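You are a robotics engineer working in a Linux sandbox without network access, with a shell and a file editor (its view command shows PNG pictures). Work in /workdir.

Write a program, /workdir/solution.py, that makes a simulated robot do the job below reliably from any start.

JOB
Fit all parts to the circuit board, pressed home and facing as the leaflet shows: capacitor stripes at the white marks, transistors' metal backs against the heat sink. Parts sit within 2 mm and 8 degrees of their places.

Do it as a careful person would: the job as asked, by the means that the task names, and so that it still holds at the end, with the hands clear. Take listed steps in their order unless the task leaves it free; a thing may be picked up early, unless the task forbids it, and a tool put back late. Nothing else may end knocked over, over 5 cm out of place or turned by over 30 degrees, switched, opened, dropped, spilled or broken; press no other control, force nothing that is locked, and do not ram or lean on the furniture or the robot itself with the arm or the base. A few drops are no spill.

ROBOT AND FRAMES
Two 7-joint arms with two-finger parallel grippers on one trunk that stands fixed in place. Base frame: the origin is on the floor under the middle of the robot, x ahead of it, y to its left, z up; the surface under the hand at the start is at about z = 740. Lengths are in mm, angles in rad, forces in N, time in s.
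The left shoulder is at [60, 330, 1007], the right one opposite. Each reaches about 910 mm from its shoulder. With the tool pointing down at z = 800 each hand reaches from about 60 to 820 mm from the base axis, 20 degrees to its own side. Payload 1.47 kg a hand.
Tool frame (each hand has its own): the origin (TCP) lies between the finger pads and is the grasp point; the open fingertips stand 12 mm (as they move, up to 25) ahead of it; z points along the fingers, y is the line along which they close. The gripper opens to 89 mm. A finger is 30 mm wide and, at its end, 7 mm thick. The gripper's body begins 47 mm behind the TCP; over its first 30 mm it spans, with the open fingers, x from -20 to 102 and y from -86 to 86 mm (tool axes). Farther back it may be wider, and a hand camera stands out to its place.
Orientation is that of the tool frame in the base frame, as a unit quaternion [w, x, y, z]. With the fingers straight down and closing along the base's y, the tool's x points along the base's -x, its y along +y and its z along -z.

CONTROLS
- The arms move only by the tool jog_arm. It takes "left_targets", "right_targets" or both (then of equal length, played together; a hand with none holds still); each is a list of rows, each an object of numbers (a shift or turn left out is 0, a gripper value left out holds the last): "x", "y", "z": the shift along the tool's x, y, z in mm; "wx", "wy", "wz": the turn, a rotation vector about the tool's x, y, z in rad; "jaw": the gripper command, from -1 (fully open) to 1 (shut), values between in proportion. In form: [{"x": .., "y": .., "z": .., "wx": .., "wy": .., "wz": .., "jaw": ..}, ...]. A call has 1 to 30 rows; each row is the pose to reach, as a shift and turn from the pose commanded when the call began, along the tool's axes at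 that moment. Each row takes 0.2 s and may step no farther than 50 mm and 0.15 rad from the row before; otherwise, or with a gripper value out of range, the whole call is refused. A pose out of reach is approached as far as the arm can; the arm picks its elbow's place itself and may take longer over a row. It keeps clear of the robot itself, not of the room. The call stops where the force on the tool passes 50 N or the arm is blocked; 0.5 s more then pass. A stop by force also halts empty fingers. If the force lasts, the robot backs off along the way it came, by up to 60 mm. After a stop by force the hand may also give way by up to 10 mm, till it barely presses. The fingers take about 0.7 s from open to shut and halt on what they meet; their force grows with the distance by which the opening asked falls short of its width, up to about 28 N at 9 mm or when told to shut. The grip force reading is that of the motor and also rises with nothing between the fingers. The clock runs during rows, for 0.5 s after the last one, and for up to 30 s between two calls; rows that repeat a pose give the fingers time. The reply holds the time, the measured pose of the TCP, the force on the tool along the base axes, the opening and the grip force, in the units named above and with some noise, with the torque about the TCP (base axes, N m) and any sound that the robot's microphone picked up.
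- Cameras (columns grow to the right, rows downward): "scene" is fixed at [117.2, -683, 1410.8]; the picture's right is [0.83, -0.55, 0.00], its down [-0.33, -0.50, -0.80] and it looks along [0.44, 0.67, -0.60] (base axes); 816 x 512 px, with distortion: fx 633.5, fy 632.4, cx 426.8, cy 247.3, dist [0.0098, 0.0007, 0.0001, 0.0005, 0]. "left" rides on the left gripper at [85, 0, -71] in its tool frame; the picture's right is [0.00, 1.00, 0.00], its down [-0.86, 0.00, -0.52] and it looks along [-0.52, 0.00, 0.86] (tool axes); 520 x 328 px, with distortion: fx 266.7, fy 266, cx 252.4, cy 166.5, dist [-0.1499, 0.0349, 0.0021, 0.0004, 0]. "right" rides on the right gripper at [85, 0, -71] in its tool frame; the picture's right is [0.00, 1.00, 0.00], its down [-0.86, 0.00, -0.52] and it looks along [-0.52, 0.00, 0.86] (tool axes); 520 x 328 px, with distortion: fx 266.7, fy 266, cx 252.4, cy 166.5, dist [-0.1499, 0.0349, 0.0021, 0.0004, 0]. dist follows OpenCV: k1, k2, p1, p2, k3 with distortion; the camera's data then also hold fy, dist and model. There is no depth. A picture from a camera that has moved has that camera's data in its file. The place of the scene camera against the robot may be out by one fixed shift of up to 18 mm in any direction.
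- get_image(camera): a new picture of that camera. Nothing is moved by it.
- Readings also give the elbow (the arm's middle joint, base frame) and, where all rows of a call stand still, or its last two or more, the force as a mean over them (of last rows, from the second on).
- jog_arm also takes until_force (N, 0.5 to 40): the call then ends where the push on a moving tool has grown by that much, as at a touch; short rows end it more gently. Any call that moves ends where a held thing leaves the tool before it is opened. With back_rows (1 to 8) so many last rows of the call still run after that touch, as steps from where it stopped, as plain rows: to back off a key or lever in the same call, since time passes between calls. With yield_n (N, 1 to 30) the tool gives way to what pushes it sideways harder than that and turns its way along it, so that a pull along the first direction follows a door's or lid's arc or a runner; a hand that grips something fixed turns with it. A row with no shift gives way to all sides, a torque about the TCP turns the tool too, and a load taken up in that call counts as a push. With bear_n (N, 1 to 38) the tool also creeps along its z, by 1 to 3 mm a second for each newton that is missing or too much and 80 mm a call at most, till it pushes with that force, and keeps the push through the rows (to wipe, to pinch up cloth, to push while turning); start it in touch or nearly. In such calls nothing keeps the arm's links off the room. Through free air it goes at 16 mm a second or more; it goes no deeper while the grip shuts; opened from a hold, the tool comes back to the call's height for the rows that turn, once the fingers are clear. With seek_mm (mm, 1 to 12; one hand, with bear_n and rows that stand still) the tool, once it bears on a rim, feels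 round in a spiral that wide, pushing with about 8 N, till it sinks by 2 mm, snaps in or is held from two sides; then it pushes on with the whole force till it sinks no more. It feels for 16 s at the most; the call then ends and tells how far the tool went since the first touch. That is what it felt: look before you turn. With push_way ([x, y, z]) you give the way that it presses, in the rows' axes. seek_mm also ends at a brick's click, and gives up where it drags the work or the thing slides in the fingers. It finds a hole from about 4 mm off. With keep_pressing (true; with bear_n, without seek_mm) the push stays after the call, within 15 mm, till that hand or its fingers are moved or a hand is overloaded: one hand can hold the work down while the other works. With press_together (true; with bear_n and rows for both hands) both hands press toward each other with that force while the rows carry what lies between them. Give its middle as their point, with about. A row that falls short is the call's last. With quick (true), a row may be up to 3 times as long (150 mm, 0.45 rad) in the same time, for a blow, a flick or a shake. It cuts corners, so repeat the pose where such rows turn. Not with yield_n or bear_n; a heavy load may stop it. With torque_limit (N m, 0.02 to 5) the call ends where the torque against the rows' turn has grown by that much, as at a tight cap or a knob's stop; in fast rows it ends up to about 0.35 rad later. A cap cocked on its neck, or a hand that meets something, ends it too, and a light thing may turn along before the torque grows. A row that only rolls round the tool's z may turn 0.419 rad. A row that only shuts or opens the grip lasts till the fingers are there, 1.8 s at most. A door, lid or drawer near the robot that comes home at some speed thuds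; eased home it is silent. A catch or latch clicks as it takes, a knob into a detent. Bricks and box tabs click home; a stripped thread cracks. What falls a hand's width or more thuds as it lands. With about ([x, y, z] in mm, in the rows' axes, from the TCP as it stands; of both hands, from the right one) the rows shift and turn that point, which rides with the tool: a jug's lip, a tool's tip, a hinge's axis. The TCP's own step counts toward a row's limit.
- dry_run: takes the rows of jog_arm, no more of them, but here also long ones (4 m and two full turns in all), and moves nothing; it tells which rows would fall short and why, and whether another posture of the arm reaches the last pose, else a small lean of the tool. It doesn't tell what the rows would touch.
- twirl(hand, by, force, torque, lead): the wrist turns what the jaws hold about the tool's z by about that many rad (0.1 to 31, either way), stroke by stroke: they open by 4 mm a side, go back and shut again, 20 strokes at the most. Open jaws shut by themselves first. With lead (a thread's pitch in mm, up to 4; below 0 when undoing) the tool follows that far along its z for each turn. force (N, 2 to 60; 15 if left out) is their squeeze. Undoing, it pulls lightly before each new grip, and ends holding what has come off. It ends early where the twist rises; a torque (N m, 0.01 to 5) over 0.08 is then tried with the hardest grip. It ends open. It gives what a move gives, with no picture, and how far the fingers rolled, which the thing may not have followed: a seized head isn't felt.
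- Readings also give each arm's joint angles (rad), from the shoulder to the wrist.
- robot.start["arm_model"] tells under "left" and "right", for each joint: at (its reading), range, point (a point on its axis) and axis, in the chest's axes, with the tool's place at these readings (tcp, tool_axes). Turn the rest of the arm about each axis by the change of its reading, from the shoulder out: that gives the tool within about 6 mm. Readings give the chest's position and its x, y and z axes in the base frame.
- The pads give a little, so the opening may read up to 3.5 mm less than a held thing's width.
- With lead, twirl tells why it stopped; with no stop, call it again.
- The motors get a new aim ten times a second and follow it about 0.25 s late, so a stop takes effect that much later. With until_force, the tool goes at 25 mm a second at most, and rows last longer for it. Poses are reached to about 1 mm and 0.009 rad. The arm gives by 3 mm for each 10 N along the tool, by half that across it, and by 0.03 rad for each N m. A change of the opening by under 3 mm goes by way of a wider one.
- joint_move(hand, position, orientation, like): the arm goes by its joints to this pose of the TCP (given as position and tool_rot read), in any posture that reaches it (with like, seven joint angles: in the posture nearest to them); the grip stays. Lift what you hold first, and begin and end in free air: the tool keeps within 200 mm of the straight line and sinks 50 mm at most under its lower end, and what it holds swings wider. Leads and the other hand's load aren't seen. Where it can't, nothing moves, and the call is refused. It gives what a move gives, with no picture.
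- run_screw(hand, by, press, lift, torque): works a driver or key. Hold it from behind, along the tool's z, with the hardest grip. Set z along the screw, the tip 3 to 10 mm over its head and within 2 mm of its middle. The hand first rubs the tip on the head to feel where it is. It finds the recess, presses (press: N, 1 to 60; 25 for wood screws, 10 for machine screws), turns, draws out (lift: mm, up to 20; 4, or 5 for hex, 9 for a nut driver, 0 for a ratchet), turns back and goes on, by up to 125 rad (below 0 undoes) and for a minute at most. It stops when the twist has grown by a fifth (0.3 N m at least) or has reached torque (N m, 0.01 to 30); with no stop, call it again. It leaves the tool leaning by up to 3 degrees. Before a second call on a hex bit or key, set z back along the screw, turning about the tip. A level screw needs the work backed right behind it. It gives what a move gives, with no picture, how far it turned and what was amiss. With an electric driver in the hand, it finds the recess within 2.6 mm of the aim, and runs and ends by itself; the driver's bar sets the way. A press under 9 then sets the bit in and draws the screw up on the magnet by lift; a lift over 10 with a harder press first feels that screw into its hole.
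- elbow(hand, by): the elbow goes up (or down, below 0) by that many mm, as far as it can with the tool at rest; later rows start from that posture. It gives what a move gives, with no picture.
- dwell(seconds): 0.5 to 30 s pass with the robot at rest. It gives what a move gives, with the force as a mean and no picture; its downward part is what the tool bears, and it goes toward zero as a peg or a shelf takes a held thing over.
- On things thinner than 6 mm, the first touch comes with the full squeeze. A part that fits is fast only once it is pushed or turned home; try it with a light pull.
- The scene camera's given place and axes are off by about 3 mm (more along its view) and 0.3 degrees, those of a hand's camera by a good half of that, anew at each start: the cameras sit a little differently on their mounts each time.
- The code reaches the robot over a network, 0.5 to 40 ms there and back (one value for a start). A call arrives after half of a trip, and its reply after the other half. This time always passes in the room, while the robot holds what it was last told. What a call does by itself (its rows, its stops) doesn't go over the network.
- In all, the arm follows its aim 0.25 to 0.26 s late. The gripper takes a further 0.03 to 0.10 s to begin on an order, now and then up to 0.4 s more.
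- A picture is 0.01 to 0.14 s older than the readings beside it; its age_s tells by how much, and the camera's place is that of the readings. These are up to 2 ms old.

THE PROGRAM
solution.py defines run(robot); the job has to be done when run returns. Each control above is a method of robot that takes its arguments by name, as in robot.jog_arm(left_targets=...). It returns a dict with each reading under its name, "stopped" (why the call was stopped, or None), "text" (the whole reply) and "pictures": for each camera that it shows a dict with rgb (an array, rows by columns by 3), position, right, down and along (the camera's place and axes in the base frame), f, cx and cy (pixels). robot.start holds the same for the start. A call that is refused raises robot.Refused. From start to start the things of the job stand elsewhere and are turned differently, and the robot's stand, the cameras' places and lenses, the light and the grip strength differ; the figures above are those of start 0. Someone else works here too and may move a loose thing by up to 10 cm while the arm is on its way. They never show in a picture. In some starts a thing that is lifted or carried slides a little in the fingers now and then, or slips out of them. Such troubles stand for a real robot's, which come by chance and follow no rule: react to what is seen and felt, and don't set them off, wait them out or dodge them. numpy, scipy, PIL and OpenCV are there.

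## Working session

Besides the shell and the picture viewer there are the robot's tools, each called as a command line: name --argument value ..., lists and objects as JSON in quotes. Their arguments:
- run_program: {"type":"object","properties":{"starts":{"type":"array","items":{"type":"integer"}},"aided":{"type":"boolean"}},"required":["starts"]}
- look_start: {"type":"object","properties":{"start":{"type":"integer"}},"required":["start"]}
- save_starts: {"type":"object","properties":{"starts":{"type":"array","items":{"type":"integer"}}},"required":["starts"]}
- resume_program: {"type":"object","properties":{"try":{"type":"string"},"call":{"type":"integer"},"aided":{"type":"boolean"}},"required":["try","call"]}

Start 0 reads:
time_s: 0.0
left_position: [409.1, 216.3, 1067.1]
left_tool_rot: [0.0, 0.0, 1.0, 0.0]
left_force: [0.6, 0.5, 0.3]
left_moment: [0.01, -0.01, -0.01]
left_gripper_width: 88.6
left_grip_force: 0.1
left_joint angles: [1.234, -0.538, -0.703, 2.114, -0.34, 1.459, -2.499]
left_elbow: [54.2, 452.3, 1278.1]
right_position: [438.4, -147.5, 1066.1]
right_tool_rot: [0.0, 0.0, 1.0, 0.0]
right_force: [-0.2, -0.2, -0.2]
right_moment: [0.0, -0.02, 0.0]
right_gripper_width: 89.0
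right_grip_force: 0.0
right_joint angles: [1.121, -0.248, -0.59, 1.969, -0.14, 1.382, -2.571]
right_elbow: [70.1, -368.7, 1302.5]
chest position: [0.1, -0.0, 1007.1]
chest axes: [[1.0, 0.0, 0.0], [0.0, 1.0, 0.0], [0.0, 0.0, 1.0]]
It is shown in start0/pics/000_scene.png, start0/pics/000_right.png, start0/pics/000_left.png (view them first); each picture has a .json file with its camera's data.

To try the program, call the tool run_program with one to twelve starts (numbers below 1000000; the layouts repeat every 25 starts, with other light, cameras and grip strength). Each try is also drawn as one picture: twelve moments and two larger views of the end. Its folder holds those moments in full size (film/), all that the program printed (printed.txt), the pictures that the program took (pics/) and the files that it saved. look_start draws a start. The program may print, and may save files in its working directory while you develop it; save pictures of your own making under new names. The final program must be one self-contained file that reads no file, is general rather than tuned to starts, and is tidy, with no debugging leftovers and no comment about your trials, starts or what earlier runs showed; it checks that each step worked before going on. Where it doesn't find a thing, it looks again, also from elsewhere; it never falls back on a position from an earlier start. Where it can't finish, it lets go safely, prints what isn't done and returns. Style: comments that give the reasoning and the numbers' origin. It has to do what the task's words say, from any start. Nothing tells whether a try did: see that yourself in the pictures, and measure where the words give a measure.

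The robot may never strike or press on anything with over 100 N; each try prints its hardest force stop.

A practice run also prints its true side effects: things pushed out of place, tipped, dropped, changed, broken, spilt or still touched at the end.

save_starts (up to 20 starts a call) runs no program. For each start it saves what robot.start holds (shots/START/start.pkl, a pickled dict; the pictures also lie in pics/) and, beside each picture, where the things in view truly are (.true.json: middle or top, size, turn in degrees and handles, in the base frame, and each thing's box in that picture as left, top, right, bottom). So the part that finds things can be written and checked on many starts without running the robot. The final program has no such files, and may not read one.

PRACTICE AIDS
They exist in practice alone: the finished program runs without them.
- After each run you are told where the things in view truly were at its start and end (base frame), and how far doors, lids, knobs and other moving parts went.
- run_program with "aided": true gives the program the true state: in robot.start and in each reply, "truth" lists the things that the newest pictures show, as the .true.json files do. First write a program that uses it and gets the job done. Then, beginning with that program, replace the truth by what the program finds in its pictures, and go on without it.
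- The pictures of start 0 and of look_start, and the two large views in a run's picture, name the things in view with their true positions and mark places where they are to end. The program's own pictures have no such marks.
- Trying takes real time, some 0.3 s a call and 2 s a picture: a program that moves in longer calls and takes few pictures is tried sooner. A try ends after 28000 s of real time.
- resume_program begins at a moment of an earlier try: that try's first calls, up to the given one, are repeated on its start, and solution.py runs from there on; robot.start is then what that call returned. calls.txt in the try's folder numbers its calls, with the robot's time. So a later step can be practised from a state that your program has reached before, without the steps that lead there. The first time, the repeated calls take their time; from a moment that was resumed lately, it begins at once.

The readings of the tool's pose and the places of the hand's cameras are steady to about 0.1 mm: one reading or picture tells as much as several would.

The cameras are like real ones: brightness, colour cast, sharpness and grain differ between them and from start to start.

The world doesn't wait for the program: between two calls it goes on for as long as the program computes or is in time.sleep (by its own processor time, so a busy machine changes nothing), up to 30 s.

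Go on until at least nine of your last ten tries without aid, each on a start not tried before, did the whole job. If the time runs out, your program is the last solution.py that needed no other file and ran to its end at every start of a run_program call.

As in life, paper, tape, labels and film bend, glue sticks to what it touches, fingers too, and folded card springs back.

```bash
cd /workdir; ls -laR . | head -50; cat start0/pics/*.json; nproc; free -g; python3 -c "import sys, numpy, scipy, cv2; print(sys.version, numpy.__version__, scipy.__version__, cv2.__version__)"
```

```text
.:
total 16
drwxr-xr-x  4 agent agent 4096 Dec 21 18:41 .
drwxr-xr-x 22 root  root  4096 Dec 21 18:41 ..
drwxr-xr-x  2 agent agent 4096 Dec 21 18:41 pics
drwxr-xr-x  3 agent agent 4096 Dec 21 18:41 start0

./pics:
total 8
drwxr-xr-x 2 agent agent 4096 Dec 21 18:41 .
drwxr-xr-x 4 agent agent 4096 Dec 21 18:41 ..

./start0:
total 12
drwxr-xr-x 3 agent agent 4096 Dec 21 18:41 .
drwxr-xr-x 4 agent agent 4096 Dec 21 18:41 ..
drwxr-xr-x 2 agent agent 4096 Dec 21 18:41 pics

./start0/pics:
total 992
drwxr-xr-x 2 agent agent   4096 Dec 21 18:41 .
drwxr-xr-x 3 agent agent   4096 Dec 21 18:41 ..
-rw-r--r-- 1 agent agent    272 Jan  1  1970 000_left.json
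-rw-r--r-- 1 agent agent 223274 Jan  1  1970 000_left.png
-rw-r--r-- 1 agent agent    270 Jan  1  1970 000_right.json
-rw-r--r-- 1 agent agent 228364 Jan  1  1970 000_right.png
-rw-r--r-- 1 agent agent    273 Jan  1  1970 000_scene.json
-rw-r--r-- 1 agent agent 540488 Jan  1  1970 000_scene.png
{"position": [323.4, 216.7, 1137.0], "right": [-0.0005, 1.0, -0.0002], "down": [0.8565, 0.0005, 0.5162], "along": [0.5162, 0.0001, -0.8565], "f": 266.7, "cx": 252.4, "cy": 166.5, "fy": 266.0, "dist": [-0.1499, 0.0349, 0.0021, 0.0004, 0], "model": "radial", "age_s": 0.114}{"position": [353.4, -149.1, 1137.6], "right": [-0.0001, 1.0, -0.0], "down": [0.8563, 0.0001, 0.5165], "along": [0.5165, 0.0001, -0.8563], "f": 266.7, "cx": 252.4, "cy": 166.5, "fy": 266.0, "dist": [-0.1499, 0.0349, 0.0021, 0.0004, 0], "model": "radial", "age_s": 0.125}{"position": [117.2, -683.0, 1410.8], "right": [0.8346, -0.5509, 0.0], "down": [-0.331, -0.5014, -0.7994], "along": [0.4404, 0.6671, -0.6008], "f": 633.5, "cx": 426.8, "cy": 247.3, "fy": 632.4, "dist": [0.0098, 0.0007, 0.0001, 0.0005, 0], "model": "radial", "age_s": 0.137}2
               total        used        free      shared  buff/cache   available
Mem:               3           0           3           0           0           3
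Swap:              0           0           0
3.13.15 (main, Aug  5 2026, 12:25:43) [GCC 15.3.0] 2.3.5 1.16.1 4.12.0
```

View /workdir/start0/pics/000_scene.png

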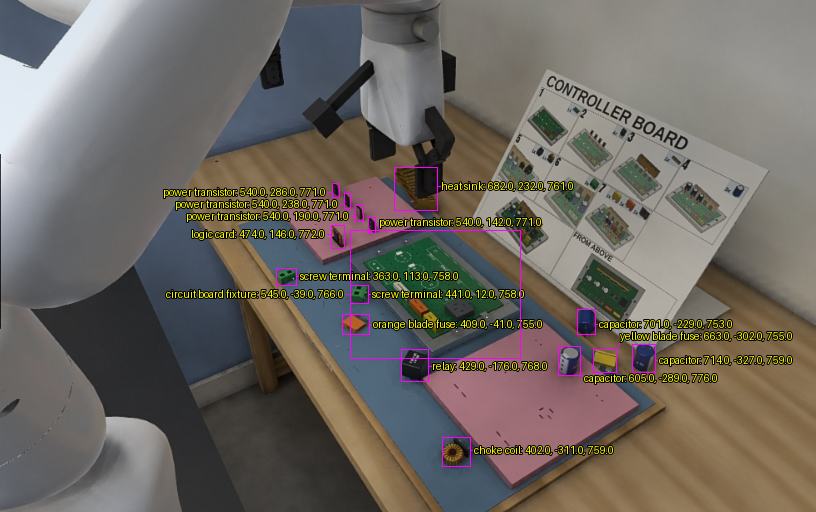

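View /workdir/start0/pics/000_right.png

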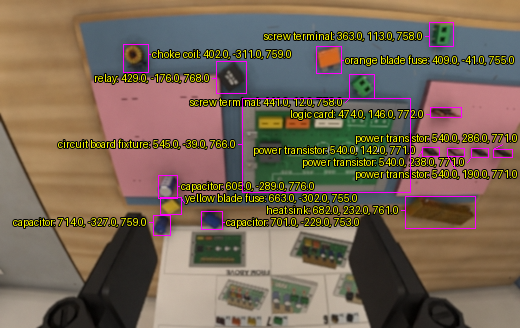

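View /workdir/start0/pics/000_left.png

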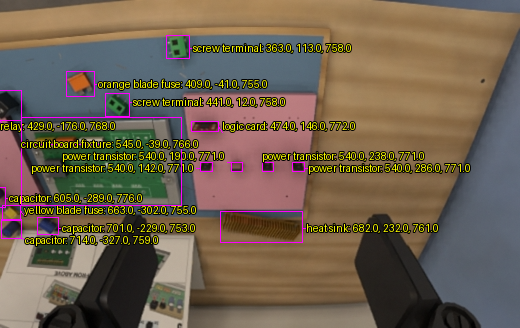

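save_starts --starts '[0,1,2,3,4,5,6,7,8,9,10,11]'

```text
shots/0: start.pkl, pics/000_scene.true.json, pics/000_right.true.json, pics/000_left.true.json
shots/1: start.pkl, pics/000_scene.true.json, pics/000_right.true.json, pics/000_left.true.json
shots/2: start.pkl, pics/000_scene.true.json, pics/000_right.true.json, pics/000_left.true.json
shots/3: start.pkl, pics/000_scene.true.json, pics/000_right.true.json, pics/000_left.true.json
shots/4: start.pkl, pics/000_scene.true.json, pics/000_right.true.json, pics/000_left.true.json
shots/5: start.pkl, pics/000_scene.true.json, pics/000_right.true.json, pics/000_left.true.json
shots/6: start.pkl, pics/000_scene.true.json, pics/000_right.true.json, pics/000_left.true.json
shots/7: start.pkl, pics/000_scene.true.json, pics/000_right.true.json, pics/000_left.true.json
shots/8: start.pkl, pics/000_scene.true.json, pics/000_right.true.json, pics/000_left.true.json
shots/9: start.pkl, pics/000_scene.true.json, pics/000_right.true.json, pics/000_left.true.json
shots/10: start.pkl, pics/000_scene.true.json, pics/000_right.true.json, pics/000_left.true.json
shots/11: start.pkl, pics/000_scene.true.json, pics/000_right.true.json, pics/000_left.true.json
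```

```bash
cd /workdir; ls -R shots/0; cat shots/0/pics/000_scene.true.json; echo; python3 -c "
import pickle
d=pickle.load(open('shots/0/start.pkl','rb'))
for k,v in d.items():
    if k=='pictures':
        for c,p in v.items():
            print(c,{a:(b if a!='rgb' else b.shape) for a,b in p.items()})
    else: print(k,repr(v))
"
```

```text
shots/0:
pics
start.pkl

shots/0/pics:
000_left.json
000_left.png
000_left.true.json
000_right.json
000_right.png
000_right.true.json
000_scene.json
000_scene.png
000_scene.true.json
{"time_s": 0.0, "things": [{"name": "power transistor", "centre": [540.0, 286.0, 771.0], "size": [16.0, 5.0, 33.0], "yaw": -90.0, "tilt": 0, "foot_top_z": [755.0, 788.0], "box": [332, 183, 339, 197]}, {"name": "power transistor", "centre": [540.0, 238.0, 771.0], "size": [16.0, 5.0, 33.0], "yaw": -90.0, "tilt": 0, "foot_top_z": [755.0, 788.0], "box": [344, 193, 350, 208]}, {"name": "power transistor", "centre": [540.0, 190.0, 771.0], "size": [16.0, 5.0, 33.0], "yaw": 90.0, "tilt": 0, "foot_top_z": [755.0, 788.0], "box": [355, 205, 363, 221]}, {"name": "power transistor", "centre": [540.0, 142.0, 771.0], "size": [16.0, 5.0, 33.0], "yaw": -90.0, "tilt": 0, "foot_top_z": [755.0, 788.0], "box": [368, 217, 375, 233]}, {"name": "heat sink", "centre": [682.0, 232.0, 761.0], "size": [150.0, 20.0, 46.0], "yaw": 74.0, "tilt": 104, "foot_top_z": [740.0, 781.0], "box": [394, 167, 437, 210]}, {"name": "capacitor", "centre": [701.0, -229.0, 753.0], "size": [25.0, 25.0, 38.0], "yaw": 135.0, "tilt": 90, "foot_top_z": [737.0, 768.0], "box": [577, 309, 595, 334]}, {"name": "capacitor", "centre": [605.0, -289.0, 776.0], "size": [25.0, 25.0, 38.0], "yaw": 0.0, "tilt": 0, "foot_top_z": [757.0, 795.0], "box": [558, 346, 580, 375]}, {"name": "capacitor", "centre": [714.0,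 -327.0, 759.0], "size": [25.0, 25.0, 38.0], "yaw": 110.0, "tilt": 180, "foot_top_z": [740.0, 778.0], "box": [632, 344, 655, 372]}, {"name": "choke coil", "centre": [402.0, -311.0, 759.0], "size": [26.0, 16.0, 35.0], "yaw": 99.0, "tilt": 93, "foot_top_z": [750.0, 767.0], "box": [442, 437, 470, 466]}, {"name": "relay", "centre": [429.0, -176.0, 768.0], "size": [28.0, 28.0, 34.0], "yaw": -145.0, "tilt": 0, "foot_top_z": [751.0, 785.0], "box": [401, 349, 428, 381]}, {"name": "screw terminal", "centre": [441.0, 12.0, 758.0], "size": [26.0, 14.0, 25.0], "yaw": -134.0, "tilt": 90, "foot_top_z": [751.0, 765.0], "box": [350, 285, 368, 303]}, {"name": "screw terminal", "centre": [363.0, 113.0, 758.0], "size": [26.0, 14.0, 25.0], "yaw": 5.0, "tilt": 90, "foot_top_z": [751.0, 765.0], "box": [276, 268, 296, 285]}, {"name": "logic card", "centre": [474.0, 146.0, 772.0], "size": [36.0, 7.0, 33.0], "yaw": -90.0, "tilt": 0, "foot_top_z": [756.0, 789.0], "box": [331, 225, 344, 248]}, {"name": "orange blade fuse", "centre": [409.0, -41.0, 755.0], "size": [29.0, 9.0, 30.0], "yaw": -73.0, "tilt": 87, "foot_top_z": [749.0, 760.0], "box": [342, 314, 369, 334]}, {"name": "yellow blade fuse", "centre": [663.0, -302.0, 755.0], "size": [29.0, 9.0, 30.0], "yaw": 125.0, "tilt": 87, "foot_top_z": [749.0, 760.0], "box": [593, 349, 616, 372]}, {"name": "circuit board fixture", "centre": [545.0, -39.0, 766.0], "size": [250.0, 160.0, 29.0], "yaw": -90.0, "tilt": 0, "foot_top_z": [751.0, 780.0], "box": [350, 230, 520, 358]}]}
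stopped None
text 'time_s: 0.0\nleft_position: [409.1, 216.3, 1067.1]\nleft_tool_rot: [0.0, 0.0, 1.0, 0.0]\nleft_force: [0.6, 0.5, 0.3]\nleft_moment: [0.01, -0.01, -0.01]\nleft_gripper_width: 88.6\nleft_grip_force: 0.1\nleft_joint angles: [1.234, -0.538, -0.703, 2.114, -0.34, 1.459, -2.499]\nleft_elbow: [54.2, 452.3, 1278.1]\nright_position: [438.4, -147.5, 1066.1]\nright_tool_rot: [0.0, 0.0, 1.0, 0.0]\nright_force: [-0.2, -0.2, -0.2]\nright_moment: [0.0, -0.02, 0.0]\nright_gripper_width: 89.0\nright_grip_force: 0.0\nright_joint angles: [1.121, -0.248, -0.59, 1.969, -0.14, 1.382, -2.571]\nright_elbow: [70.1, -368.7, 1302.5]\nchest position: [0.1, -0.0, 1007.1]\nchest axes: [[1.0, 0.0, 0.0], [0.0, 1.0, 0.0], [0.0, 0.0, 1.0]]'
time_s 0.0
left_position [409.1, 216.3, 1067.1]
left_tool_rot [0.0, 0.0, 1.0, 0.0]
left_force [0.6, 0.5, 0.3]
left_moment [0.01, -0.01, -0.01]
left_gripper_width 88.6
left_grip_force 0.1
left_joint angles [1.234, -0.538, -0.703, 2.114, -0.34, 1.459, -2.499]
left_elbow [54.2, 452.3, 1278.1]
right_position [438.4, -147.5, 1066.1]
right_tool_rot [0.0, 0.0, 1.0, 0.0]
right_force [-0.2, -0.2, -0.2]
right_moment [0.0, -0.02, 0.0]
right_gripper_width 89.0
right_grip_force 0.0
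right_joint angles [1.121, -0.248, -0.59, 1.969, -0.14, 1.382, -2.571]
right_elbow [70.1, -368.7, 1302.5]
chest position [0.1, -0.0, 1007.1]
chest axes [[1.0, 0.0, 0.0], [0.0, 1.0, 0.0], [0.0, 0.0, 1.0]]
scene {'position': array([ 117.2, -683. , 1410.8]), 'right': array([ 0.8346, -0.5509,  0.    ]), 'down': array([-0.331 , -0.5014, -0.7994]), 'along': array([ 0.4404,  0.6671, -0.6008]), 'f': 633.5, 'cx': 426.8, 'cy': 247.3, 'fy': 632.4, 'dist': array([0.0098, 0.0007, 0.0001, 0.0005, 0.    ]), 'model': 'radial', 'age_s': 0.137, 'rgb': (512, 816, 3)}
right {'position': array([ 353.4, -149.1, 1137.6]), 'right': array([-1.e-04,  1.e+00, -0.e+00]), 'down': array([8.563e-01, 1.000e-04, 5.165e-01]), 'along': array([ 5.165e-01,  1.000e-04, -8.563e-01]), 'f': 266.7, 'cx': 252.4, 'cy': 166.5, 'fy': 266.0, 'dist': array([-0.1499,  0.0349,  0.0021,  0.0004,  0.    ]), 'model': 'radial', 'age_s': 0.125, 'rgb': (328, 520, 3)}
left {'position': array([ 323.4,  216.7, 1137. ]), 'right': array([-5.e-04,  1.e+00, -2.e-04]), 'down': array([8.565e-01, 5.000e-04, 5.162e-01]), 'along': array([ 5.162e-01,  1.000e-04, -8.565e-01]), 'f': 266.7, 'cx': 252.4, 'cy': 166.5, 'fy': 266.0, 'dist': array([-0.1499,  0.0349,  0.0021,  0.0004,  0.    ]), 'model': 'radial', 'age_s': 0.114, 'rgb': (328, 520, 3)}
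arm_model {'left': {'at': [1.23447, -0.53669, -0.70407, 2.11412, -0.33947, 1.45997, -2.49844], 'range': [[-3.05433, 3.05433], [-2.02458, 2.05949], [-3.05433, 3.05433], [-0.05236, 3.15905], [-3.05433, 3.05433], [-1.65806, 3.10669], [-3.05433, 3.05433]], 'point': [[60.0, 330.0, 0.0], [60.0, 330.0, 0.0], [10.6, 471.4, 251.8], [54.0, 450.2, 272.3], [348.3, 261.9, 307.0], [348.3, 261.9, 307.0], [409.2, 216.3, 210.0]], 'axis': [[0.0, 0.0, -1.0], [0.944, 0.33, 0.0], [0.1688, -0.4827, -0.8594], [0.5359, 0.7767, -0.331], [-0.7953, 0.596, 0.1106], [0.5997, 0.8002, 0.0], [0.0, -0.0001, 1.0]], 'slides': [False, False, False, False, False, False, False], 'tcp': [409.1, 216.3, 60.2], 'tool_axes': [[-1.0, 0.0, 0.0], [0.0, 1.0, 0.0001], [0.0, 0.0001, -1.0]]}, 'right': {'at': [1.1205, -0.24766, -0.59062, 1.96856, -0.13928, 1.38178, -2.5707], 'range': [[-3.05433, 3.05433], [-2.02458, 2.05949], [-3.05433, 3.05433], [-0.05236, 3.15905], [-3.05433, 3.05433], [-1.65806, 3.10669], [-3.05433, 3.05433]], 'point': [[60.0, -330.0, 0.0], [60.0, -330.0, 0.0], [28.7, -394.7, 284.1], [73.5, -369.3, 294.8], [374.5, -188.9, 305.8], [374.5, -188.9, 305.8], [438.5, -147.8, 208.8]], 'axis': [[0.0, 0.0, 1.0], [-0.9003, 0.4352, 0.0], [-0.1067, -0.2207, 0.9695], [-0.5129, 0.8475, 0.1365], [0.8266, 0.5305, -0.1878], [-0.5401, 0.8416, 0.0001], [0.0, 0.0001, -1.0]], 'slides': [False, False, False, False, False, False, False], 'tcp': [438.5, -147.8, 59.0], 'tool_axes': [[-1.0, 0.0003, 0.0], [0.0003, 1.0, 0.0001], [0.0, 0.0001, -1.0]]}}
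```

save_starts --starts '[12,13,14,15,16,17,18,19,20,21,22,23,24]'

```text
shots/12: start.pkl, pics/000_scene.true.json, pics/000_right.true.json, pics/000_left.true.json
shots/13: start.pkl, pics/000_scene.true.json, pics/000_right.true.json, pics/000_left.true.json
shots/14: start.pkl, pics/000_scene.true.json, pics/000_right.true.json, pics/000_left.true.json
shots/15: start.pkl, pics/000_scene.true.json, pics/000_right.true.json, pics/000_left.true.json
shots/16: start.pkl, pics/000_scene.true.json, pics/000_right.true.json, pics/000_left.true.json
shots/17: start.pkl, pics/000_scene.true.json, pics/000_right.true.json, pics/000_left.true.json
shots/18: start.pkl, pics/000_scene.true.json, pics/000_right.true.json, pics/000_left.true.json
shots/19: start.pkl, pics/000_scene.true.json, pics/000_right.true.json, pics/000_left.true.json
shots/20: start.pkl, pics/000_scene.true.json, pics/000_right.true.json, pics/000_left.true.json
shots/21: start.pkl, pics/000_scene.true.json, pics/000_right.true.json, pics/000_left.true.json
shots/22: start.pkl, pics/000_scene.true.json, pics/000_right.true.json, pics/000_left.true.json
shots/23: start.pkl, pics/000_scene.true.json, pics/000_right.true.json, pics/000_left.true.json
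shots/24: start.pkl, pics/000_scene.true.json, pics/000_right.true.json, pics/000_left.true.json
```

```bash
cd /workdir; mkdir -p v; cat > tr.py <<'E'
import json,sys
for s in range(25):
    th={}
    best=None
    for c in ['scene','left','right']:
        d=json.load(open(f'shots/{s}/pics/000_{c}.true.json'))
        for t in d['things']:
            th[(t['name'],tuple(t['centre']))]=t
    print('--- start',s,len(th))
    for k,t in sorted(th.items()):
        print(f"{t['name'][:18]:18s}",[int(x) for x in t['centre']],[int(x) for x in t['size']],int(t['yaw']),t['tilt'],[int(x) for x in t['foot_top_z']], {k:v for k,v in t.items() if k not in ('name','centre','size','yaw','tilt','foot_top_z','box')} or '')
E
python3 tr.py > truth.txt; head -140 truth.txt
python3 -c "
from PIL import Image
im=Image.open('shots/0/pics/000_scene.png'); im.crop((460,50,790,340)).resize((1320,1160),Image.LANCZOS).save('v/a.png')
"
```

```text
--- start 0 16
capacitor          [605, -289, 776] [25, 25, 38] 0 0 [757, 795] 
capacitor          [701, -229, 753] [25, 25, 38] 135 90 [737, 768] 
capacitor          [714, -327, 759] [25, 25, 38] 110 180 [740, 778] 
choke coil         [402, -311, 759] [26, 16, 35] 99 93 [750, 767] 
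circuit board fixt [545, -39, 766] [250, 160, 29] -90 0 [751, 780] 
heat sink          [682, 232, 761] [150, 20, 46] 74 104 [740, 781] 
logic card         [474, 146, 772] [36, 7, 33] -90 0 [756, 789] 
orange blade fuse  [409, -41, 755] [29, 9, 30] -73 87 [749, 760] 
power transistor   [540, 142, 771] [16, 5, 33] -90 0 [755, 788] 
power transistor   [540, 190, 771] [16, 5, 33] 90 0 [755, 788] 
power transistor   [540, 238, 771] [16, 5, 33] -90 0 [755, 788] 
power transistor   [540, 286, 771] [16, 5, 33] -90 0 [755, 788] 
relay              [429, -176, 768] [28, 28, 34] -145 0 [751, 785] 
screw terminal     [363, 113, 758] [26, 14, 25] 5 90 [751, 765] 
screw terminal     [441, 12, 758] [26, 14, 25] -134 90 [751, 765] 
yellow blade fuse  [663, -302, 755] [29, 9, 30] 125 87 [749, 760] 
--- start 1 15
capacitor          [705, -339, 776] [25, 25, 38] 0 0 [757, 795] 
capacitor          [705, -279, 776] [25, 25, 38] -90 0 [757, 795] 
capacitor          [748, -496, 752] [25, 25, 38] 179 90 [738, 767] 
choke coil         [522, -338, 766] [26, 16, 35] 108 61 [748, 783] 
heat sink          [813, 139, 750] [150, 20, 46] -90 90 [740, 760] 
logic card         [574, 96, 772] [36, 7, 33] -90 0 [756, 789] 
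orange blade fuse  [756, -238, 755] [29, 9, 30] 87 87 [749, 760] 
power transistor   [640, 92, 771] [16, 5, 33] -90 0 [755, 788] 
power transistor   [640, 140, 771] [16, 5, 33] 90 0 [755, 788] 
power transistor   [640, 188, 771] [16, 5, 33] -90 0 [755, 788] 
power transistor   [640, 236, 771] [16, 5, 33] -90 0 [755, 788] 
relay              [765, -348, 768] [28, 28, 34] -18 0 [751, 785] 
screw terminal     [471, 202, 758] [26, 14, 25] -17 90 [751, 765] 
screw terminal     [546, 32, 758] [26, 14, 25] -111 90 [751, 765] 
yellow blade fuse  [501, -31, 755] [29, 9, 30] -47 87 [749, 760] 
--- start 2 16
capacitor          [743, -209, 757] [25, 25, 38] -35 29 [733, 781] 
capacitor          [745, -238, 759] [25, 25, 38] -6 180 [740, 778] 
capacitor          [775, -46, 752] [25, 25, 38] -88 90 [735, 770] 
choke coil         [467, -111, 764] [26, 16, 35] -98 58 [748, 780] 
circuit board fixt [595, 61, 766] [250, 160, 29] -90 0 [751, 780] 
heat sink          [749, 348, 751] [150, 20, 46] 92 94 [740, 763] 
logic card         [524, 246, 772] [36, 7, 33] -90 0 [756, 789] 
orange blade fuse  [707, -137, 755] [29, 9, 30] 101 87 [749, 760] 
power transistor   [590, 242, 771] [16, 5, 33] -90 0 [755, 788] 
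power transistor   [590, 290, 771] [16, 5, 33] 90 0 [755, 788] 
power transistor   [590, 338, 771] [16, 5, 33] -90 0 [755, 788] 
power transistor   [590, 386, 771] [16, 5, 33] -90 0 [755, 788] 
relay              [452, 1, 768] [28, 28, 34] 81 0 [751, 785] 
screw terminal     [463, 146, 758] [26, 14, 25] 31 90 [751, 765] 
screw terminal     [704, 452, 747] [26, 14, 25] -132 90 [740, 754] 
yellow blade fuse  [619, -322, 744] [29, 9, 30] -31 87 [739, 749] 
--- start 3 16
capacitor          [673, -435, 753] [25, 25, 38] -65 90 [737, 768] 
capacitor          [742, -322, 757] [25, 25, 38] 109 26 [735, 780] 
capacitor          [776, -221, 753] [25, 25, 38] 79 90 [738, 767] 
choke coil         [430, -68, 759] [26, 16, 35] 135 93 [750, 767] 
controller job boa [560, -39, 751] [720, 340, 23] -90 0 [740, 763] 
heat sink          [729, 232, 761] [150, 20, 46] -99 90 [751, 771] 
logic card         [524, 146, 772] [36, 7, 33] -90 0 [756, 789] 
orange blade fuse  [530, -424, 744] [29, 9, 30] 57 87 [738, 749] 
power transistor   [590, 142, 771] [16, 5, 33] -90 0 [755, 788] 
power transistor   [590, 190, 771] [16, 5, 33] 90 0 [755, 788] 
power transistor   [590, 238, 771] [16, 5, 33] -90 0 [755, 788] 
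power transistor   [590, 286, 771] [16, 5, 33] -90 0 [755, 788] 
relay              [453, -339, 768] [28, 28, 34] 48 0 [751, 785] 
screw terminal     [547, 335, 747] [26, 14, 25] -169 90 [740, 754] 
screw terminal     [655, 101, 758] [26, 14, 25] -7 90 [751, 765] 
yellow blade fuse  [745, -415, 744] [29, 9, 30] 36 87 [738, 749] 
--- start 4 16
capacitor          [614, -381, 758] [25, 25, 38] 126 38 [732, 783] 
capacitor          [724, -177, 752] [25, 25, 38] 69 90 [738, 767] 
capacitor          [755, -232, 753] [25, 25, 38] 6 90 [738, 767] 
choke coil         [492, -390, 748] [26, 16, 35] -53 93 [739, 756] 
circuit board fixt [545, 11, 766] [250, 160, 29] -90 0 [751, 780] 
heat sink          [681, 313, 761] [150, 20, 46] 108 104 [740, 782] 
logic card         [474, 196, 772] [36, 7, 33] -90 0 [756, 789] 
orange blade fuse  [691, -51, 749] [29, 9, 30] -89 57 [736, 761] 
power transistor   [540, 192, 771] [16, 5, 33] -90 0 [755, 788] 
power transistor   [540, 240, 771] [16, 5, 33] 90 0 [755, 788] 
power transistor   [540, 288, 771] [16, 5, 33] -90 0 [755, 788] 
power transistor   [540, 336, 771] [16, 5, 33] -90 0 [755, 788] 
relay              [362, -113, 768] [28, 28, 34] -95 0 [751, 785] 
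screw terminal     [405, -18, 758] [26, 14, 25] 97 90 [751, 765] 
screw terminal     [664, 177, 758] [26, 14, 25] 176 90 [751, 765] 
yellow blade fuse  [403, -199, 755] [29, 9, 30] -18 87 [749, 760] 
--- start 5 16
capacitor          [583, -423, 752] [25, 25, 38] -174 90 [738, 767] 
capacitor          [605, -229, 776] [25, 25, 38] -90 0 [757, 795] 
capacitor          [708, -284, 759] [25, 25, 38] 95 180 [740, 778] 
choke coil         [389, -61, 759] [26, 16, 35] -145 93 [750, 767] 
circuit board fixt [545, -39, 766] [250, 160, 29] -90 0 [751, 780] 
heat sink          [610, 211, 778] [150, 20, 46] -90 0 [755, 801] 
logic card         [474, 146, 772] [36, 7, 33] -90 0 [756, 789] 
orange blade fuse  [401, -386, 755] [29, 9, 30] 30 87 [749, 760] 
power transistor   [540, 142, 771] [16, 5, 33] -90 0 [755, 788] 
power transistor   [540, 190, 771] [16, 5, 33] 90 0 [755, 788] 
power transistor   [540, 238, 771] [16, 5, 33] -90 0 [755, 788] 
power transistor   [540, 286, 771] [16, 5, 33] -90 0 [755, 788] 
relay              [413, -186, 768] [28, 28, 34] 170 0 [751, 785] 
screw terminal     [352, 44, 758] [26, 14, 25] 90 90 [751, 765] 
screw terminal     [508, 342, 747] [26, 14, 25] -98 90 [740, 754] 
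yellow blade fuse  [542, -437, 744] [29, 9, 30] -94 87 [738, 749] 
--- start 6 16
capacitor          [574, -462, 753] [25, 25, 38] 100 90 [735, 770] 
capacitor          [597, -211, 759] [25, 25, 38] -122 180 [740, 778] 
capacitor          [625, -323, 753] [25, 25, 38] 135 90 [737, 769] 
choke coil         [665, -179, 753] [26, 16, 35] -36 86 [738, 767] 
circuit board fixt [445, -39, 766] [250, 160, 29] -90 0 [751, 780] 
heat sink          [510, 211, 778] [150, 20, 46] -90 0 [755, 801] 
logic card         [374, 146, 772] [36, 7, 33] -90 0 [756, 789] 
orange blade fuse  [485, -437, 744] [29, 9, 30] 92 87 [738, 749] 
power transistor   [440, 142, 771] [16, 5, 33] -90 0 [755, 788] 
power transistor   [440, 190, 771] [16, 5, 33] 90 0 [755, 788] 
power transistor   [440, 238, 771] [16, 5, 33] -90 0 [755, 788] 
power transistor   [440, 286, 771] [16, 5, 33] -90 0 [755, 788] 
relay              [282, -148, 768] [28, 28, 34] -88 0 [751, 785] 
screw terminal     [287, 351, 747] [26, 14, 25] 160 90 [740, 754] 
screw terminal     [597, 231, 750] [26, 14, 25] 69 52 [736, 763] 
yellow blade fuse  [572, -273, 755] [29, 9, 30] 19 87 [749, 760] 
--- start 7 16
capacitor          [629, -78, 763] [25, 25, 38] -97 90 [749, 778] 
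capacitor          [692, -213, 758] [25, 25, 38] -103 54 [735, 780] 
capacitor          [735, -99, 753] [25, 25, 38] -174 90 [736, 769] 
choke coil         [399, -179, 759] [26, 16, 35] 36 93 [750, 767] 
circuit board fixt [545, 61, 766] [250, 160, 29] -90 0 [751, 780] 
heat sink          [694, 314, 758] [150, 20, 46] -101 103 [740, 776] 
logic card         [474, 246, 772] [36, 7, 33] -90 0 [756, 789] 
orange blade fuse  [418, 60, 755] [29, 9, 30] -80 87 [749, 760] 
power transistor   [540, 242, 771] [16, 5, 33] -90 0 [755, 788] 
power transistor   [540, 290, 771] [16, 5, 33] 90 0 [755, 788] 
power transistor   [540, 338, 771] [16, 5, 33] -90 0 [755, 788] 
power transistor   [540, 386, 771] [16, 5, 33] -90 0 [755, 788] 
relay              [568, -337, 754] [28, 28, 34] -15 90 [740, 768] 
screw terminal     [387, 300, 758] [26, 14, 25] -17 90 [751, 765] 
screw terminal     [397, 114, 758] [26, 14, 25] 103 90 [751, 765] 
yellow blade fuse  [675, 133, 755] [29, 9, 30] -98 87 [749, 760] 
--- start 8 16
capacitor          [597, -322, 753] [25, 25, 38] -174 90 [737, 768] 
capacitor          [621, -193, 753] [25, 25, 38] 86 90 [736, 769] 
capacitor          [629, -365, 753] [25, 25, 38] -145 90 [735, 770] 
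choke coil         [300, -100, 759] [26, 16, 35] 45 93 [750, 767] 
```

View /workdir/v/a.png

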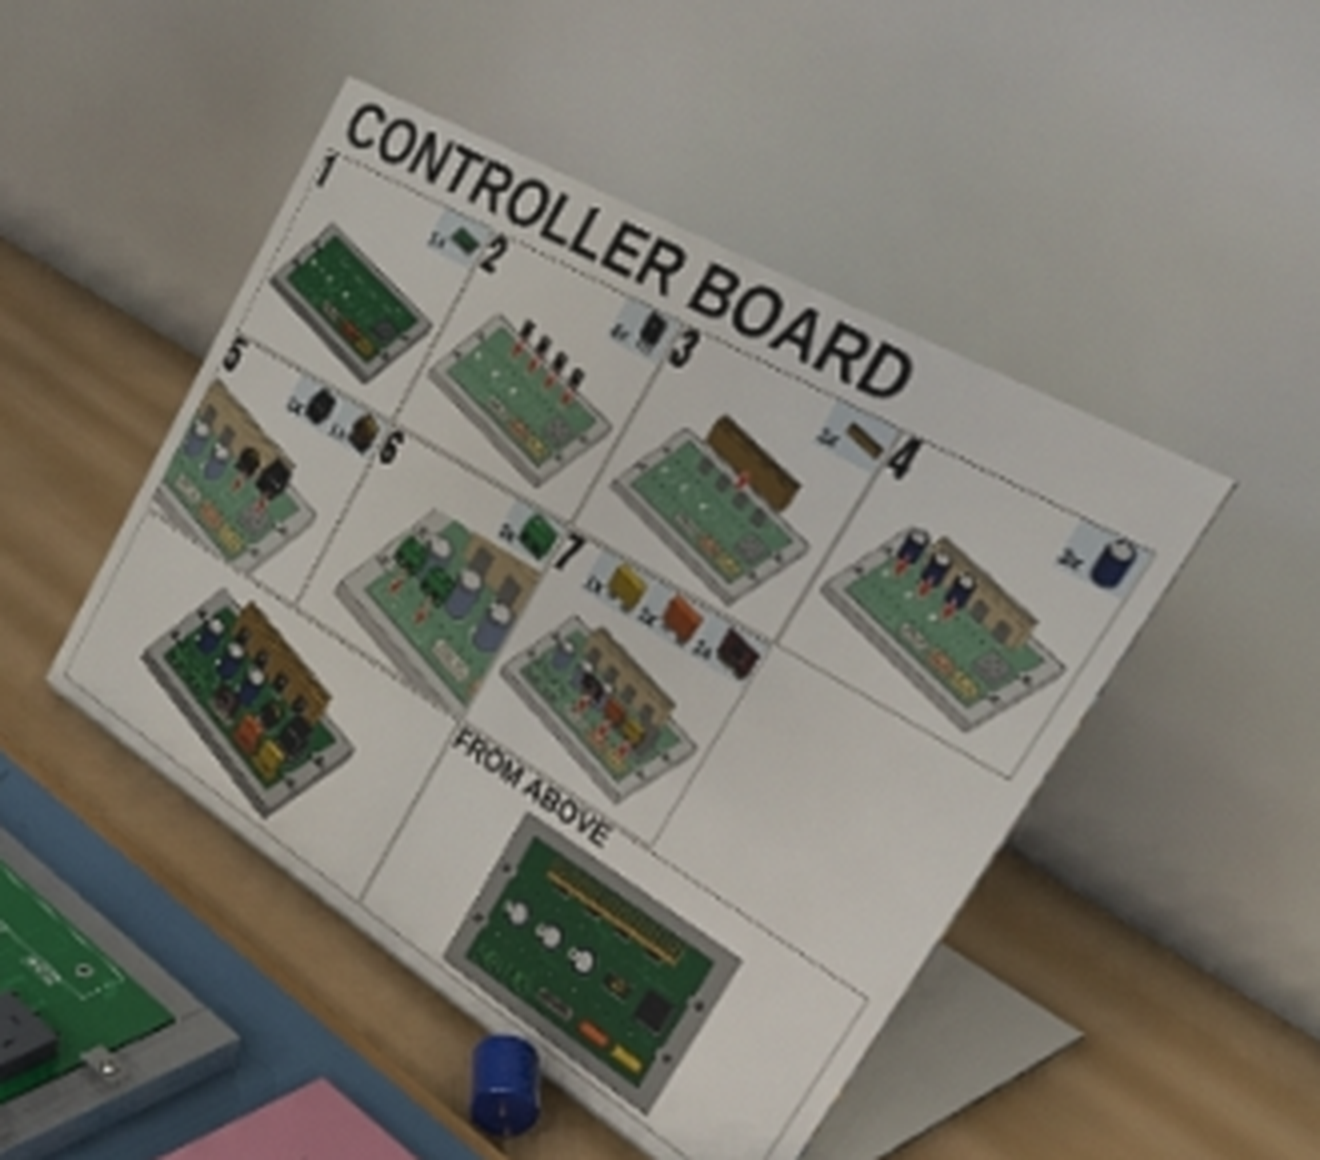

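```bash
cd /workdir; for n in "circuit board" "controller" "heat sink" "logic" "relay" "choke" ; do echo "== $n"; awk -v n="$n" '/^---/{s=$3} index($0,n)==1{print s, $0}' truth.txt | cut -c1-100; done; cut -c1-18 truth.txt | sort | uniq -c | grep -v start
```

```text
== circuit board
0 circuit board fixt [545, -39, 766] [250, 160, 29] -90 0 [751, 780] 
2 circuit board fixt [595, 61, 766] [250, 160, 29] -90 0 [751, 780] 
4 circuit board fixt [545, 11, 766] [250, 160, 29] -90 0 [751, 780] 
5 circuit board fixt [545, -39, 766] [250, 160, 29] -90 0 [751, 780] 
6 circuit board fixt [445, -39, 766] [250, 160, 29] -90 0 [751, 780] 
7 circuit board fixt [545, 61, 766] [250, 160, 29] -90 0 [751, 780] 
8 circuit board fixt [445, -39, 766] [250, 160, 29] -90 0 [751, 780] 
9 circuit board fixt [495, 11, 766] [250, 160, 29] -90 0 [751, 780] 
10 circuit board fixt [445, -39, 766] [250, 160, 29] -90 0 [751, 780] 
11 circuit board fixt [495, 11, 766] [250, 160, 29] -90 0 [751, 780] 
12 circuit board fixt [595, 11, 766] [250, 160, 29] -90 0 [751, 780] 
14 circuit board fixt [545, -89, 766] [250, 160, 29] -90 0 [751, 780] 
15 circuit board fixt [545, -39, 766] [250, 160, 29] -90 0 [751, 780] 
16 circuit board fixt [545, 61, 766] [250, 160, 29] -90 0 [751, 780] 
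17 circuit board fixt [545, -39, 766] [250, 160, 29] -90 0 [751, 780] 
18 circuit board fixt [445, -39, 766] [250, 160, 29] -90 0 [751, 780] 
19 circuit board fixt [495, 11, 766] [250, 160, 29] -90 0 [751, 780] 
20 circuit board fixt [545, -39, 766] [250, 160, 29] -90 0 [751, 780] 
21 circuit board fixt [545, 61, 766] [250, 160, 29] -90 0 [751, 780] 
24 circuit board fixt [445, 61, 766] [250, 160, 29] -90 0 [751, 780] 
== controller
3 controller job boa [560, -39, 751] [720, 340, 23] -90 0 [740, 763] 
13 controller job boa [560, 11, 751] [720, 340, 23] -90 0 [740, 763] 
22 controller job boa [660, 61, 751] [720, 340, 23] -90 0 [740, 763] 
23 controller job boa [610, -39, 751] [720, 340, 23] -90 0 [740, 763] 
== heat sink
0 heat sink          [682, 232, 761] [150, 20, 46] 74 104 [740, 781] 
1 heat sink          [813, 139, 750] [150, 20, 46] -90 90 [740, 760] 
2 heat sink          [749, 348, 751] [150, 20, 46] 92 94 [740, 763] 
3 heat sink          [729, 232, 761] [150, 20, 46] -99 90 [751, 771] 
4 heat sink          [681, 313, 761] [150, 20, 46] 108 104 [740, 782] 
5 heat sink          [610, 211, 778] [150, 20, 46] -90 0 [755, 801] 
6 heat sink          [510, 211, 778] [150, 20, 46] -90 0 [755, 801] 
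7 heat sink          [694, 314, 758] [150, 20, 46] -101 103 [740, 776] 
8 heat sink          [528, 270, 778] [150, 20, 46] 138 0 [755, 801] 
9 heat sink          [560, 261, 778] [150, 20, 46] -90 0 [755, 801] 
10 heat sink          [597, 185, 757] [150, 20, 46] -94 110 [740, 774] 
11 heat sink          [642, 222, 758] [150, 20, 46] 80 104 [740, 777] 
12 heat sink          [744, 320, 758] [150, 20, 46] -108 78 [738, 778] 
13 heat sink          [742, 232, 757] [150, 20, 46] 91 109 [740, 775] 
14 heat sink          [697, 149, 751] [150, 20, 46] -90 94 [740, 763] 
15 heat sink          [610, 211, 778] [150, 20, 46] -90 0 [755, 801] 
16 heat sink          [610, 311, 778] [150, 20, 46] -90 0 [755, 801] 
17 heat sink          [610, 211, 778] [150, 20, 46] -90 0 [755, 801] 
18 heat sink          [604, 173, 763] [150, 20, 46] 90 180 [740, 786] 
19 heat sink          [684, 284, 750] [150, 20, 46] 69 90 [740, 760] 
20 heat sink          [610, 211, 778] [150, 20, 46] -90 0 [755, 801] 
21 heat sink          [610, 311, 778] [150, 20, 46] -90 0 [755, 801] 
22 heat sink          [760, 311, 778] [150, 20, 46] -90 0 [755, 801] 
23 heat sink          [797, 234, 757] [150, 20, 46] 96 104 [740, 774] 
24 heat sink          [510, 311, 778] [150, 20, 46] -90 0 [755, 801] 
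== logic
0 logic card         [474, 146, 772] [36, 7, 33] -90 0 [756, 789] 
1 logic card         [574, 96, 772] [36, 7, 33] -90 0 [756, 789] 
2 logic card         [524, 246, 772] [36, 7, 33] -90 0 [756, 789] 
3 logic card         [524, 146, 772] [36, 7, 33] -90 0 [756, 789] 
4 logic card         [474, 196, 772] [36, 7, 33] -90 0 [756, 789] 
5 logic card         [474, 146, 772] [36, 7, 33] -90 0 [756, 789] 
6 logic card         [374, 146, 772] [36, 7, 33] -90 0 [756, 789] 
7 logic card         [474, 246, 772] [36, 7, 33] -90 0 [756, 789] 
8 logic card         [374, 146, 772] [36, 7, 33] -90 0 [756, 789] 
9 logic card         [424, 196, 772] [36, 7, 33] -90 0 [756, 789] 
10 logic card         [374, 146, 772] [36, 7, 33] -90 0 [756, 789] 
11 logic card         [424, 196, 772] [36, 7, 33] -90 0 [756, 789] 
12 logic card         [524, 196, 772] [36, 7, 33] -90 0 [756, 789] 
13 logic card         [524, 196, 772] [36, 7, 33] -90 0 [756, 789] 
14 logic card         [474, 96, 772] [36, 7, 33] -90 0 [756, 789] 
15 logic card         [474, 146, 772] [36, 7, 33] -90 0 [756, 789] 
16 logic card         [474, 246, 772] [36, 7, 33] -90 0 [756, 789] 
17 logic card         [474, 146, 772] [36, 7, 33] -90 0 [756, 789] 
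18 logic card         [374, 146, 772] [36, 7, 33] -90 0 [756, 789] 
19 logic card         [424, 196, 772] [36, 7, 33] -90 0 [756, 789] 
20 logic card         [474, 146, 772] [36, 7, 33] -90 0 [756, 789] 
21 logic card         [474, 246, 772] [36, 7, 33] -90 0 [756, 789] 
22 logic card         [624, 246, 772] [36, 7, 33] -90 0 [756, 789] 
23 logic card         [574, 146, 772] [36, 7, 33] -90 0 [756, 789] 
24 logic card         [374, 246, 772] [36, 7, 33] -90 0 [756, 789] 
== relay
0 relay              [429, -176, 768] [28, 28, 34] -145 0 [751, 785] 
1 relay              [765, -348, 768] [28, 28, 34] -18 0 [751, 785] 
2 relay              [452, 1, 768] [28, 28, 34] 81 0 [751, 785] 
3 relay              [453, -339, 768] [28, 28, 34] 48 0 [751, 785] 
4 relay              [362, -113, 768] [28, 28, 34] -95 0 [751, 785] 
5 relay              [413, -186, 768] [28, 28, 34] 170 0 [751, 785] 
6 relay              [282, -148, 768] [28, 28, 34] -88 0 [751, 785] 
7 relay              [568, -337, 754] [28, 28, 34] -15 90 [740, 768] 
8 relay              [260, -192, 768] [28, 28, 34] 22 0 [751, 785] 
9 relay              [348, -274, 768] [28, 28, 34] -79 0 [751, 785] 
10 relay              [627, -274, 754] [28, 28, 34] 139 90 [740, 768] 
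11 relay              [676, -287, 754] [28, 28, 34] -136 90 [740, 768] 
12 relay              [464, -223, 769] [28, 28, 34] 72 9 [749, 789] 
13 relay              [559, -397, 754] [28, 28, 34] 69 90 [740, 768] 
14 relay              [385, -207, 768] [28, 28, 34] 33 0 [751, 785] 
15 relay              [373, -301, 768] [28, 28, 34] -15 0 [751, 785] 
16 relay              [576, -360, 754] [28, 28, 34] 175 90 [740, 768] 
17 relay              [661, -233, 768] [28, 28, 34] 2 0 [751, 785] 
18 relay              [607, -146, 757] [28, 28, 34] 27 0 [740, 774] 
19 relay              [654, -41, 757] [28, 28, 34] -34 0 [740, 774] 
20 relay              [368, -200, 768] [28, 28, 34] -166 0 [751, 785] 
21 relay              [666, -222, 765] [28, 28, 34] -29 90 [751, 779] 
22 relay              [803, -121, 769] [28, 28, 34] 105 8 [750, 788] 
23 relay              [517, -125, 768] [28, 28, 34] -78 0 [751, 785] 
24 relay              [283, -358, 754] [28, 28, 34] -69 90 [740, 768] 
== choke
0 choke coil         [402, -311, 759] [26, 16, 35] 99 93 [750, 767] 
1 choke coil         [522, -338, 766] [26, 16, 35] 108 61 [748, 783] 
2 choke coil         [467, -111, 764] [26, 16, 35] -98 58 [748, 780] 
3 choke coil         [430, -68, 759] [26, 16, 35] 135 93 [750, 767] 
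4 choke coil         [492, -390, 748] [26, 16, 35] -53 93 [739, 756] 
5 choke coil         [389, -61, 759] [26, 16, 35] -145 93 [750, 767] 
6 choke coil         [665, -179, 753] [26, 16, 35] -36 86 [738, 767] 
7 choke coil         [399, -179, 759] [26, 16, 35] 36 93 [750, 767] 
8 choke coil         [300, -100, 759] [26, 16, 35] 45 93 [750, 767] 
9 choke coil         [396, -57, 759] [26, 16, 35] -150 93 [750, 767] 
10 choke coil         [606, -427, 748] [26, 16, 35] -117 93 [739, 756] 
11 choke coil         [361, -274, 759] [26, 16, 35] 144 93 [750, 767] 
12 choke coil         [739, 11, 754] [26, 16, 35] 113 67 [737, 770] 
13 choke coil         [445, -310, 759] [26, 16, 35] 86 93 [750, 767] 
14 choke coil         [690, -406, 754] [26, 16, 35] 132 74 [738, 770] 
15 choke coil         [393, -6, 759] [26, 16, 35] 71 93 [750, 767] 
16 choke coil         [447, -15, 759] [26, 16, 35] 128 93 [750, 767] 
17 choke coil         [397, -353, 759] [26, 16, 35] 146 93 [750, 767] 
18 choke coil         [302, -284, 759] [26, 16, 35] -41 93 [750, 767] 
19 choke coil         [337, -224, 759] [26, 16, 35] 79 93 [750, 767] 
20 choke coil         [431, -52, 759] [26, 16, 35] 140 93 [750, 767] 
21 choke coil         [407, 45, 760] [26, 16, 35] 9 85 [750, 769] 
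22 choke coil         [594, -331, 748] [26, 16, 35] 167 93 [739, 756] 
23 choke coil         [518, -13, 759] [26, 16, 35] -107 93 [750, 767] 
24 choke coil         [632, -1, 756] [26, 16, 35] 27 141 [734, 778] 
     75 capacitor         
     25 choke coil        
     20 circuit board fixt
      4 controller job boa
     25 heat sink         
     25 logic card        
     25 orange blade fuse 
    100 power transistor  
     25 relay             
     50 screw terminal    
     25 yellow blade fuse 
```

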